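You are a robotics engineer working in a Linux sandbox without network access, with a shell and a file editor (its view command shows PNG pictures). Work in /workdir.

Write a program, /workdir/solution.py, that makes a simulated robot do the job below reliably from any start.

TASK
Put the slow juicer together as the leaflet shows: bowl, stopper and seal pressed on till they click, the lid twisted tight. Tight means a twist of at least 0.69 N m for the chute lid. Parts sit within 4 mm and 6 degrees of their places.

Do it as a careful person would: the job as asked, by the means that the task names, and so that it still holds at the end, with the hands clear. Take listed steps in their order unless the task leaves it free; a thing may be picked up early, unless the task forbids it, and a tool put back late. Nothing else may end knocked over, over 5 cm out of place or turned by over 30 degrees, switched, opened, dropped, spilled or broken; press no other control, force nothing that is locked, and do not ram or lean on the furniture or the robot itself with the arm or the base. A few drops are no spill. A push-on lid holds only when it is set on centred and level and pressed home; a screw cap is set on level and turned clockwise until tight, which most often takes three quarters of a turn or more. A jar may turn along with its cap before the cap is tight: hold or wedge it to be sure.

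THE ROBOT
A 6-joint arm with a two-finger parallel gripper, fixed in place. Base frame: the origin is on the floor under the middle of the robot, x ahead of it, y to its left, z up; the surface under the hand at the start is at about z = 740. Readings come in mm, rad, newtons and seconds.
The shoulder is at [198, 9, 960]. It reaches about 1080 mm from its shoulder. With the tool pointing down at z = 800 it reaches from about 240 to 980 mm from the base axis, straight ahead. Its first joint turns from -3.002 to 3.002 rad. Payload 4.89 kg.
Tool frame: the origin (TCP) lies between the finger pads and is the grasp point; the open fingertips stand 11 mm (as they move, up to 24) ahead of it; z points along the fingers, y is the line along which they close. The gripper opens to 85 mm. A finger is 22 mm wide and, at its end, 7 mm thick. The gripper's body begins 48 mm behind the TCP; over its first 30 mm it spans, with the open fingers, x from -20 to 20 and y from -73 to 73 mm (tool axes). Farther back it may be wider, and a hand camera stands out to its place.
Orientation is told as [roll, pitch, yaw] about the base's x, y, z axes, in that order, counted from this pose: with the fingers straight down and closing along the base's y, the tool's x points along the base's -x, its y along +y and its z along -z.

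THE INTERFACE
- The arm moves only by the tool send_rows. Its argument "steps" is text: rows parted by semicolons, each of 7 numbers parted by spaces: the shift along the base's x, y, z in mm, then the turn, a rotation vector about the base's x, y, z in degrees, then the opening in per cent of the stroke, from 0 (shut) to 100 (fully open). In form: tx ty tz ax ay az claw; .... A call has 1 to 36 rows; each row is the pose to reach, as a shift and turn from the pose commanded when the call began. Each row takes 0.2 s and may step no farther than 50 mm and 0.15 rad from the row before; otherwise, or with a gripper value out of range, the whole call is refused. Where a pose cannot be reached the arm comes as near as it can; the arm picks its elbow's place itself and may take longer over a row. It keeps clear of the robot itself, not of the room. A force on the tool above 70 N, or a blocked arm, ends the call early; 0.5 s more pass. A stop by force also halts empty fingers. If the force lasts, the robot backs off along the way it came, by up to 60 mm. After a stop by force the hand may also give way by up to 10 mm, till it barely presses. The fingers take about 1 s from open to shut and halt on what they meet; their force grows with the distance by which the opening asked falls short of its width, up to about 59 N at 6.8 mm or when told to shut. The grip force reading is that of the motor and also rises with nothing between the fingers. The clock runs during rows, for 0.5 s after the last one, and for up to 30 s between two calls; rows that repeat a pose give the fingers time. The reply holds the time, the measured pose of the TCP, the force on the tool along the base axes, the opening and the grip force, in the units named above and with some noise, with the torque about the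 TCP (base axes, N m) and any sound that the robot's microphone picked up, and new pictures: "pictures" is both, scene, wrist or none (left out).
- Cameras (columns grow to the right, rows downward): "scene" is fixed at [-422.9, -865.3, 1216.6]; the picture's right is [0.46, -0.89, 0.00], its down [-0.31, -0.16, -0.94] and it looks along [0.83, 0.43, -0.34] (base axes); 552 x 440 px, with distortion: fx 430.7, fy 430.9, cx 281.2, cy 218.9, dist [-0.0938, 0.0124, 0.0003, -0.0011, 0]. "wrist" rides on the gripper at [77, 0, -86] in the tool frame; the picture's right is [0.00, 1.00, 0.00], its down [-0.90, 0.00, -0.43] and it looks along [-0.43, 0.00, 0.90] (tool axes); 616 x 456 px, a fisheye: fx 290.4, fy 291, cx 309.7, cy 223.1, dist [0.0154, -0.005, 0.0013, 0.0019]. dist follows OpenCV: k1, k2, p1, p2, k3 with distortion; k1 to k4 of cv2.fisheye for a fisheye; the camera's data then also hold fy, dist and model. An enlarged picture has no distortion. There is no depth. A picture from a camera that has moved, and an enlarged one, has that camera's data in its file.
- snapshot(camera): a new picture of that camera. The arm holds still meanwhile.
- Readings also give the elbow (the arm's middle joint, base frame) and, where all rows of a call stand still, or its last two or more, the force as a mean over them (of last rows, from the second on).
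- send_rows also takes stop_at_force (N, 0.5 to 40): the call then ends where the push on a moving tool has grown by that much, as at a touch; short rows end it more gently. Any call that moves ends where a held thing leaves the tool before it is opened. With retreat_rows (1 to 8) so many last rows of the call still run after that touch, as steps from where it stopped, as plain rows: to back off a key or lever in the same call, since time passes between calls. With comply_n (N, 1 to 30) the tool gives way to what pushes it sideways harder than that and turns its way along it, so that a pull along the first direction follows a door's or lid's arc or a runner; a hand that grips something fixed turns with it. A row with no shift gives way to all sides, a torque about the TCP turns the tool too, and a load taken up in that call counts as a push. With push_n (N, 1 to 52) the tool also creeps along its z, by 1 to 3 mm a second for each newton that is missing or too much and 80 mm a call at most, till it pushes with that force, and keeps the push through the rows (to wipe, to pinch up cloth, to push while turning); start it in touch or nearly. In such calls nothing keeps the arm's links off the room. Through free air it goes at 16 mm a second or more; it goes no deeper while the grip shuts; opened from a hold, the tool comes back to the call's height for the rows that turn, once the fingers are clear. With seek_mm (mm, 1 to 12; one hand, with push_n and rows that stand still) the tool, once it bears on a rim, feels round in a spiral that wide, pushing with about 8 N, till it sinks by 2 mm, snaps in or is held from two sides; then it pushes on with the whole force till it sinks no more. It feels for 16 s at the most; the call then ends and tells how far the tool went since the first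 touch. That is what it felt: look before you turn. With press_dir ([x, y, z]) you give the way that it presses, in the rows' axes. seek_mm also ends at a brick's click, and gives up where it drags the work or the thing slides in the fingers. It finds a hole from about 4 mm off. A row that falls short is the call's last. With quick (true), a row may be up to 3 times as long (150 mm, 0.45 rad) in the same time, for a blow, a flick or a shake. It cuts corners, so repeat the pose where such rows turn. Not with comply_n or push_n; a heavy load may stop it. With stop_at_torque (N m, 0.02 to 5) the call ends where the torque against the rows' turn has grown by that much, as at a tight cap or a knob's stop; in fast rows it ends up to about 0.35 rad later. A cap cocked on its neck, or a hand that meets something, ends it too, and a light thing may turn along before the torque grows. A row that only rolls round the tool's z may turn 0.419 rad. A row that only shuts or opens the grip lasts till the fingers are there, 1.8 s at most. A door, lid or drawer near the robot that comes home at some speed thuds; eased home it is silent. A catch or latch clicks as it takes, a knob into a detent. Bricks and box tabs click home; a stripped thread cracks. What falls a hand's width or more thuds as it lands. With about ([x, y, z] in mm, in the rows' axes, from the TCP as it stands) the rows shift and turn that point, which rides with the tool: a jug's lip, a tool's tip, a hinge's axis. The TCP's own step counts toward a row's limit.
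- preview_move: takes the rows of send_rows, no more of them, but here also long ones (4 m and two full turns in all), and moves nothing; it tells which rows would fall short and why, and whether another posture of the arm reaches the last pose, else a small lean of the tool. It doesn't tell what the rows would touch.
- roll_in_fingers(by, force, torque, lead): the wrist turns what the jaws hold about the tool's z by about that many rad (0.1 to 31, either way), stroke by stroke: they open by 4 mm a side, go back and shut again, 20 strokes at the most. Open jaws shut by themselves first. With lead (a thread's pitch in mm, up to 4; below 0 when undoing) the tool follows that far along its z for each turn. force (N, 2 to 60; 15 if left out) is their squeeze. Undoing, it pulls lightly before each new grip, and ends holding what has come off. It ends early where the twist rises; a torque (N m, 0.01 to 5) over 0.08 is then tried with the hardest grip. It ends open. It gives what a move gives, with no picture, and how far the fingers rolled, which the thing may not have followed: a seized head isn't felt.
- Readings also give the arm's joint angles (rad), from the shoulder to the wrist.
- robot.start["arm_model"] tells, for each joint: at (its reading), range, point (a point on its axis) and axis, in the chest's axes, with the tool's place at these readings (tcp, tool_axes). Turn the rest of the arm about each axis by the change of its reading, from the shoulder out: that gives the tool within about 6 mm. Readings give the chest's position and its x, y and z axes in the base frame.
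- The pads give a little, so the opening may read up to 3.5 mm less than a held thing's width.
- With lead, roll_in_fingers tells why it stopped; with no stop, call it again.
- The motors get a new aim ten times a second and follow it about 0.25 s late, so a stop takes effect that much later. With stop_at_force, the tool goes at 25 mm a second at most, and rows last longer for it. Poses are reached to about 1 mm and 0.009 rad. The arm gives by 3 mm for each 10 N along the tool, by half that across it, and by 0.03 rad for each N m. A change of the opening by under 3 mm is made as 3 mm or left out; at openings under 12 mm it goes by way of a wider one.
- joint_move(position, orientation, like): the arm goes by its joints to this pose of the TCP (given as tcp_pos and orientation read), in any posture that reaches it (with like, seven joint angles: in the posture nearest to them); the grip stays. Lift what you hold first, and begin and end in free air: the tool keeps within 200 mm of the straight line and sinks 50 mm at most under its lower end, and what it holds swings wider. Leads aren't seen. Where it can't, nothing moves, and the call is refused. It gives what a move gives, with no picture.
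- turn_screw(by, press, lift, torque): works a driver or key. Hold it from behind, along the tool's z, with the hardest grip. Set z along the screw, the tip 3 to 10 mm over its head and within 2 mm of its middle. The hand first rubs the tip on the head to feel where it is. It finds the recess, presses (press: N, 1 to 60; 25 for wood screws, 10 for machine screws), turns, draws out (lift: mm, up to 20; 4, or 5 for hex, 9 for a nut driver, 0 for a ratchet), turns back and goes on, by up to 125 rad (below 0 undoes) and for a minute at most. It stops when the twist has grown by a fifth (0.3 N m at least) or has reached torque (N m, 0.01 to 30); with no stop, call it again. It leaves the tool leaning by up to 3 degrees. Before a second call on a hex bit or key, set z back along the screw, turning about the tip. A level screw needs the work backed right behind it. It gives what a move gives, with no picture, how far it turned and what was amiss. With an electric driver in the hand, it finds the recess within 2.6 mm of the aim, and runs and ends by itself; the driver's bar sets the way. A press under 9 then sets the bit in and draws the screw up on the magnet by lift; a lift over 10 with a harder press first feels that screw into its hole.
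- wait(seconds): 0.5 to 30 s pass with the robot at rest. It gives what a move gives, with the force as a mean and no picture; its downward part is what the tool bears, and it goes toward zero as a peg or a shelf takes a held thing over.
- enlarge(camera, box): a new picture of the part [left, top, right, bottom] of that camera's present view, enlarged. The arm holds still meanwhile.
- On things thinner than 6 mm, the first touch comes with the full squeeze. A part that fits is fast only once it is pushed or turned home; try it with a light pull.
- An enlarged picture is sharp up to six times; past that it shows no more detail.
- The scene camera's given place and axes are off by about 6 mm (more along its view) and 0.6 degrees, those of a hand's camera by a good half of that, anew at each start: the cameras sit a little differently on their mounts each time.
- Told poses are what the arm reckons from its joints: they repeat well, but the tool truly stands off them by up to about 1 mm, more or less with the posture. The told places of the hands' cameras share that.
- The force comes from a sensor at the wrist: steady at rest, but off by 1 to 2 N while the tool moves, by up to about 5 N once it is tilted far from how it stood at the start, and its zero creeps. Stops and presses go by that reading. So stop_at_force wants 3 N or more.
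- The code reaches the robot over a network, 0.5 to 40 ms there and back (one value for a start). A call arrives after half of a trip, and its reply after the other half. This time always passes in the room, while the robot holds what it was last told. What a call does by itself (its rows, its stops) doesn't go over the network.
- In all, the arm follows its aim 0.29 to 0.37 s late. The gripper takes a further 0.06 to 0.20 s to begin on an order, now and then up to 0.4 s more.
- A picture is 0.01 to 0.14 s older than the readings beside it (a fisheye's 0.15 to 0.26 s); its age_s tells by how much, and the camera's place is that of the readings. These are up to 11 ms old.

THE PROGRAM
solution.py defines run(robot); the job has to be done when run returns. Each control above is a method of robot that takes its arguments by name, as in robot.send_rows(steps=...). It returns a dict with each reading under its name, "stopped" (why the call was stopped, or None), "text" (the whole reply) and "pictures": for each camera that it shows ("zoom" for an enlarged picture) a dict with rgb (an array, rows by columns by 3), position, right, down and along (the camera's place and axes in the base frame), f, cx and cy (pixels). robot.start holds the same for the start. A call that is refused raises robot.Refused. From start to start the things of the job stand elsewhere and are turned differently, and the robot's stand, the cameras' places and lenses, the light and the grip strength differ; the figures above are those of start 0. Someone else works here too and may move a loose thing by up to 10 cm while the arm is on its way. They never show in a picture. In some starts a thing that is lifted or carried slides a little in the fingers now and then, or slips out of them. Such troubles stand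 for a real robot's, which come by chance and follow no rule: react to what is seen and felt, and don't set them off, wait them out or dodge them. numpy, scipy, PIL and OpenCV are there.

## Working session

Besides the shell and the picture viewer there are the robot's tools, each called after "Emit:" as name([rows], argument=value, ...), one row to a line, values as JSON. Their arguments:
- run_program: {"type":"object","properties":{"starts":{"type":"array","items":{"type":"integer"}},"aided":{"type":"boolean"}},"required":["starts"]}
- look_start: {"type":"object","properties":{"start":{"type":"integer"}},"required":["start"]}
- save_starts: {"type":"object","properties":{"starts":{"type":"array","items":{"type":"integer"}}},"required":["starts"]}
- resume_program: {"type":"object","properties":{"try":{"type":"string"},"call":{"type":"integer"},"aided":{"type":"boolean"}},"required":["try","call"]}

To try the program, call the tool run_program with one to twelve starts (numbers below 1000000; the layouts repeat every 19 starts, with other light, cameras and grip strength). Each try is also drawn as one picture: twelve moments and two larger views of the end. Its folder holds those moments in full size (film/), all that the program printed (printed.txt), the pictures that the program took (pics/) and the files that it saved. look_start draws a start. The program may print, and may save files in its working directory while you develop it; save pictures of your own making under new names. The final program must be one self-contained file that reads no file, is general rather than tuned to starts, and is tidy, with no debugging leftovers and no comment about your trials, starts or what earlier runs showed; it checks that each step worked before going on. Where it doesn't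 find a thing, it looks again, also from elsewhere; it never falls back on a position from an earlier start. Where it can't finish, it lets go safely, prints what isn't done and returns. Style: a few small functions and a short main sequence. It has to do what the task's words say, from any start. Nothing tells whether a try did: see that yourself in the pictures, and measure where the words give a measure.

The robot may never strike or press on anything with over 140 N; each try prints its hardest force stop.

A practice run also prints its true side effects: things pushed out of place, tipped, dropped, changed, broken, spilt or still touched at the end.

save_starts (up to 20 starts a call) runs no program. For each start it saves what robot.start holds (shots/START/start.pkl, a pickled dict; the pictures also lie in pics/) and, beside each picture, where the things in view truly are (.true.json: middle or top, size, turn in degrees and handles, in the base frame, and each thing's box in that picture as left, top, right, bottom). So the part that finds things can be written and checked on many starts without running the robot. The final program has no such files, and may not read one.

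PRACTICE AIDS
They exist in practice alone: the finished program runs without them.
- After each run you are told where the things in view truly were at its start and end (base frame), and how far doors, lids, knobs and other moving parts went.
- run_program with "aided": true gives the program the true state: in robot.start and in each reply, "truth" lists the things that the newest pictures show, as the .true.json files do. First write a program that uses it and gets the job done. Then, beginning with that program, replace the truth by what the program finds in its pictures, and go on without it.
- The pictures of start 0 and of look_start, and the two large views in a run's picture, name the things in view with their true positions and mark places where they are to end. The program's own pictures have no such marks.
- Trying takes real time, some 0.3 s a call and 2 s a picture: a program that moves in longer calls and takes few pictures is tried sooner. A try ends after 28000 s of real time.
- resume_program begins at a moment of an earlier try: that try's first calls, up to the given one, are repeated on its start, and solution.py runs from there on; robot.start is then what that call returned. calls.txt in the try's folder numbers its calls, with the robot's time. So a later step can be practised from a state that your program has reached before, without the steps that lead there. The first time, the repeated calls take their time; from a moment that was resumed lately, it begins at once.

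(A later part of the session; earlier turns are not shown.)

View /workdir/runs/083_start343/film.png

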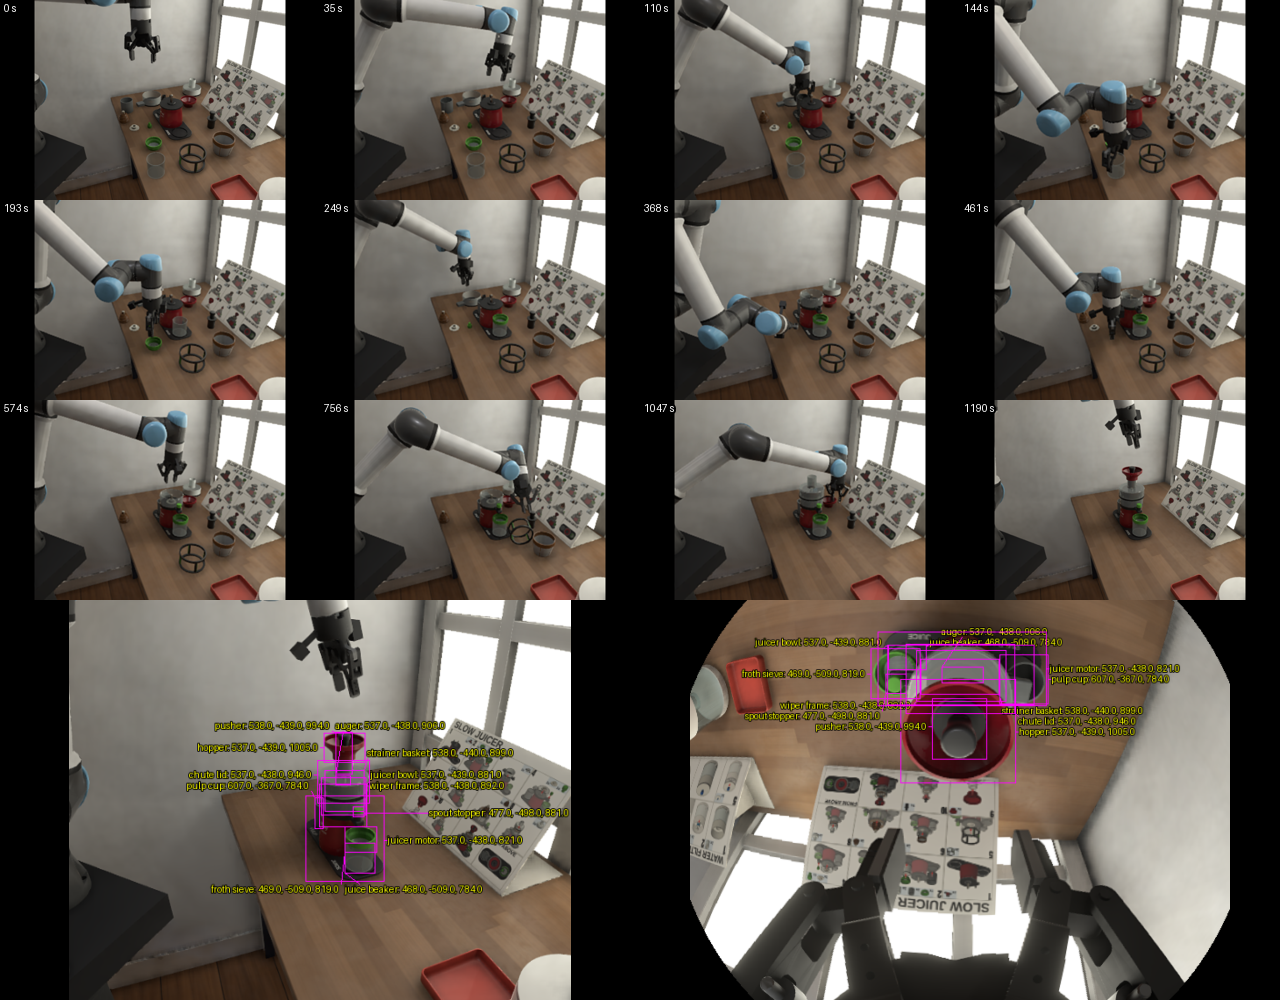

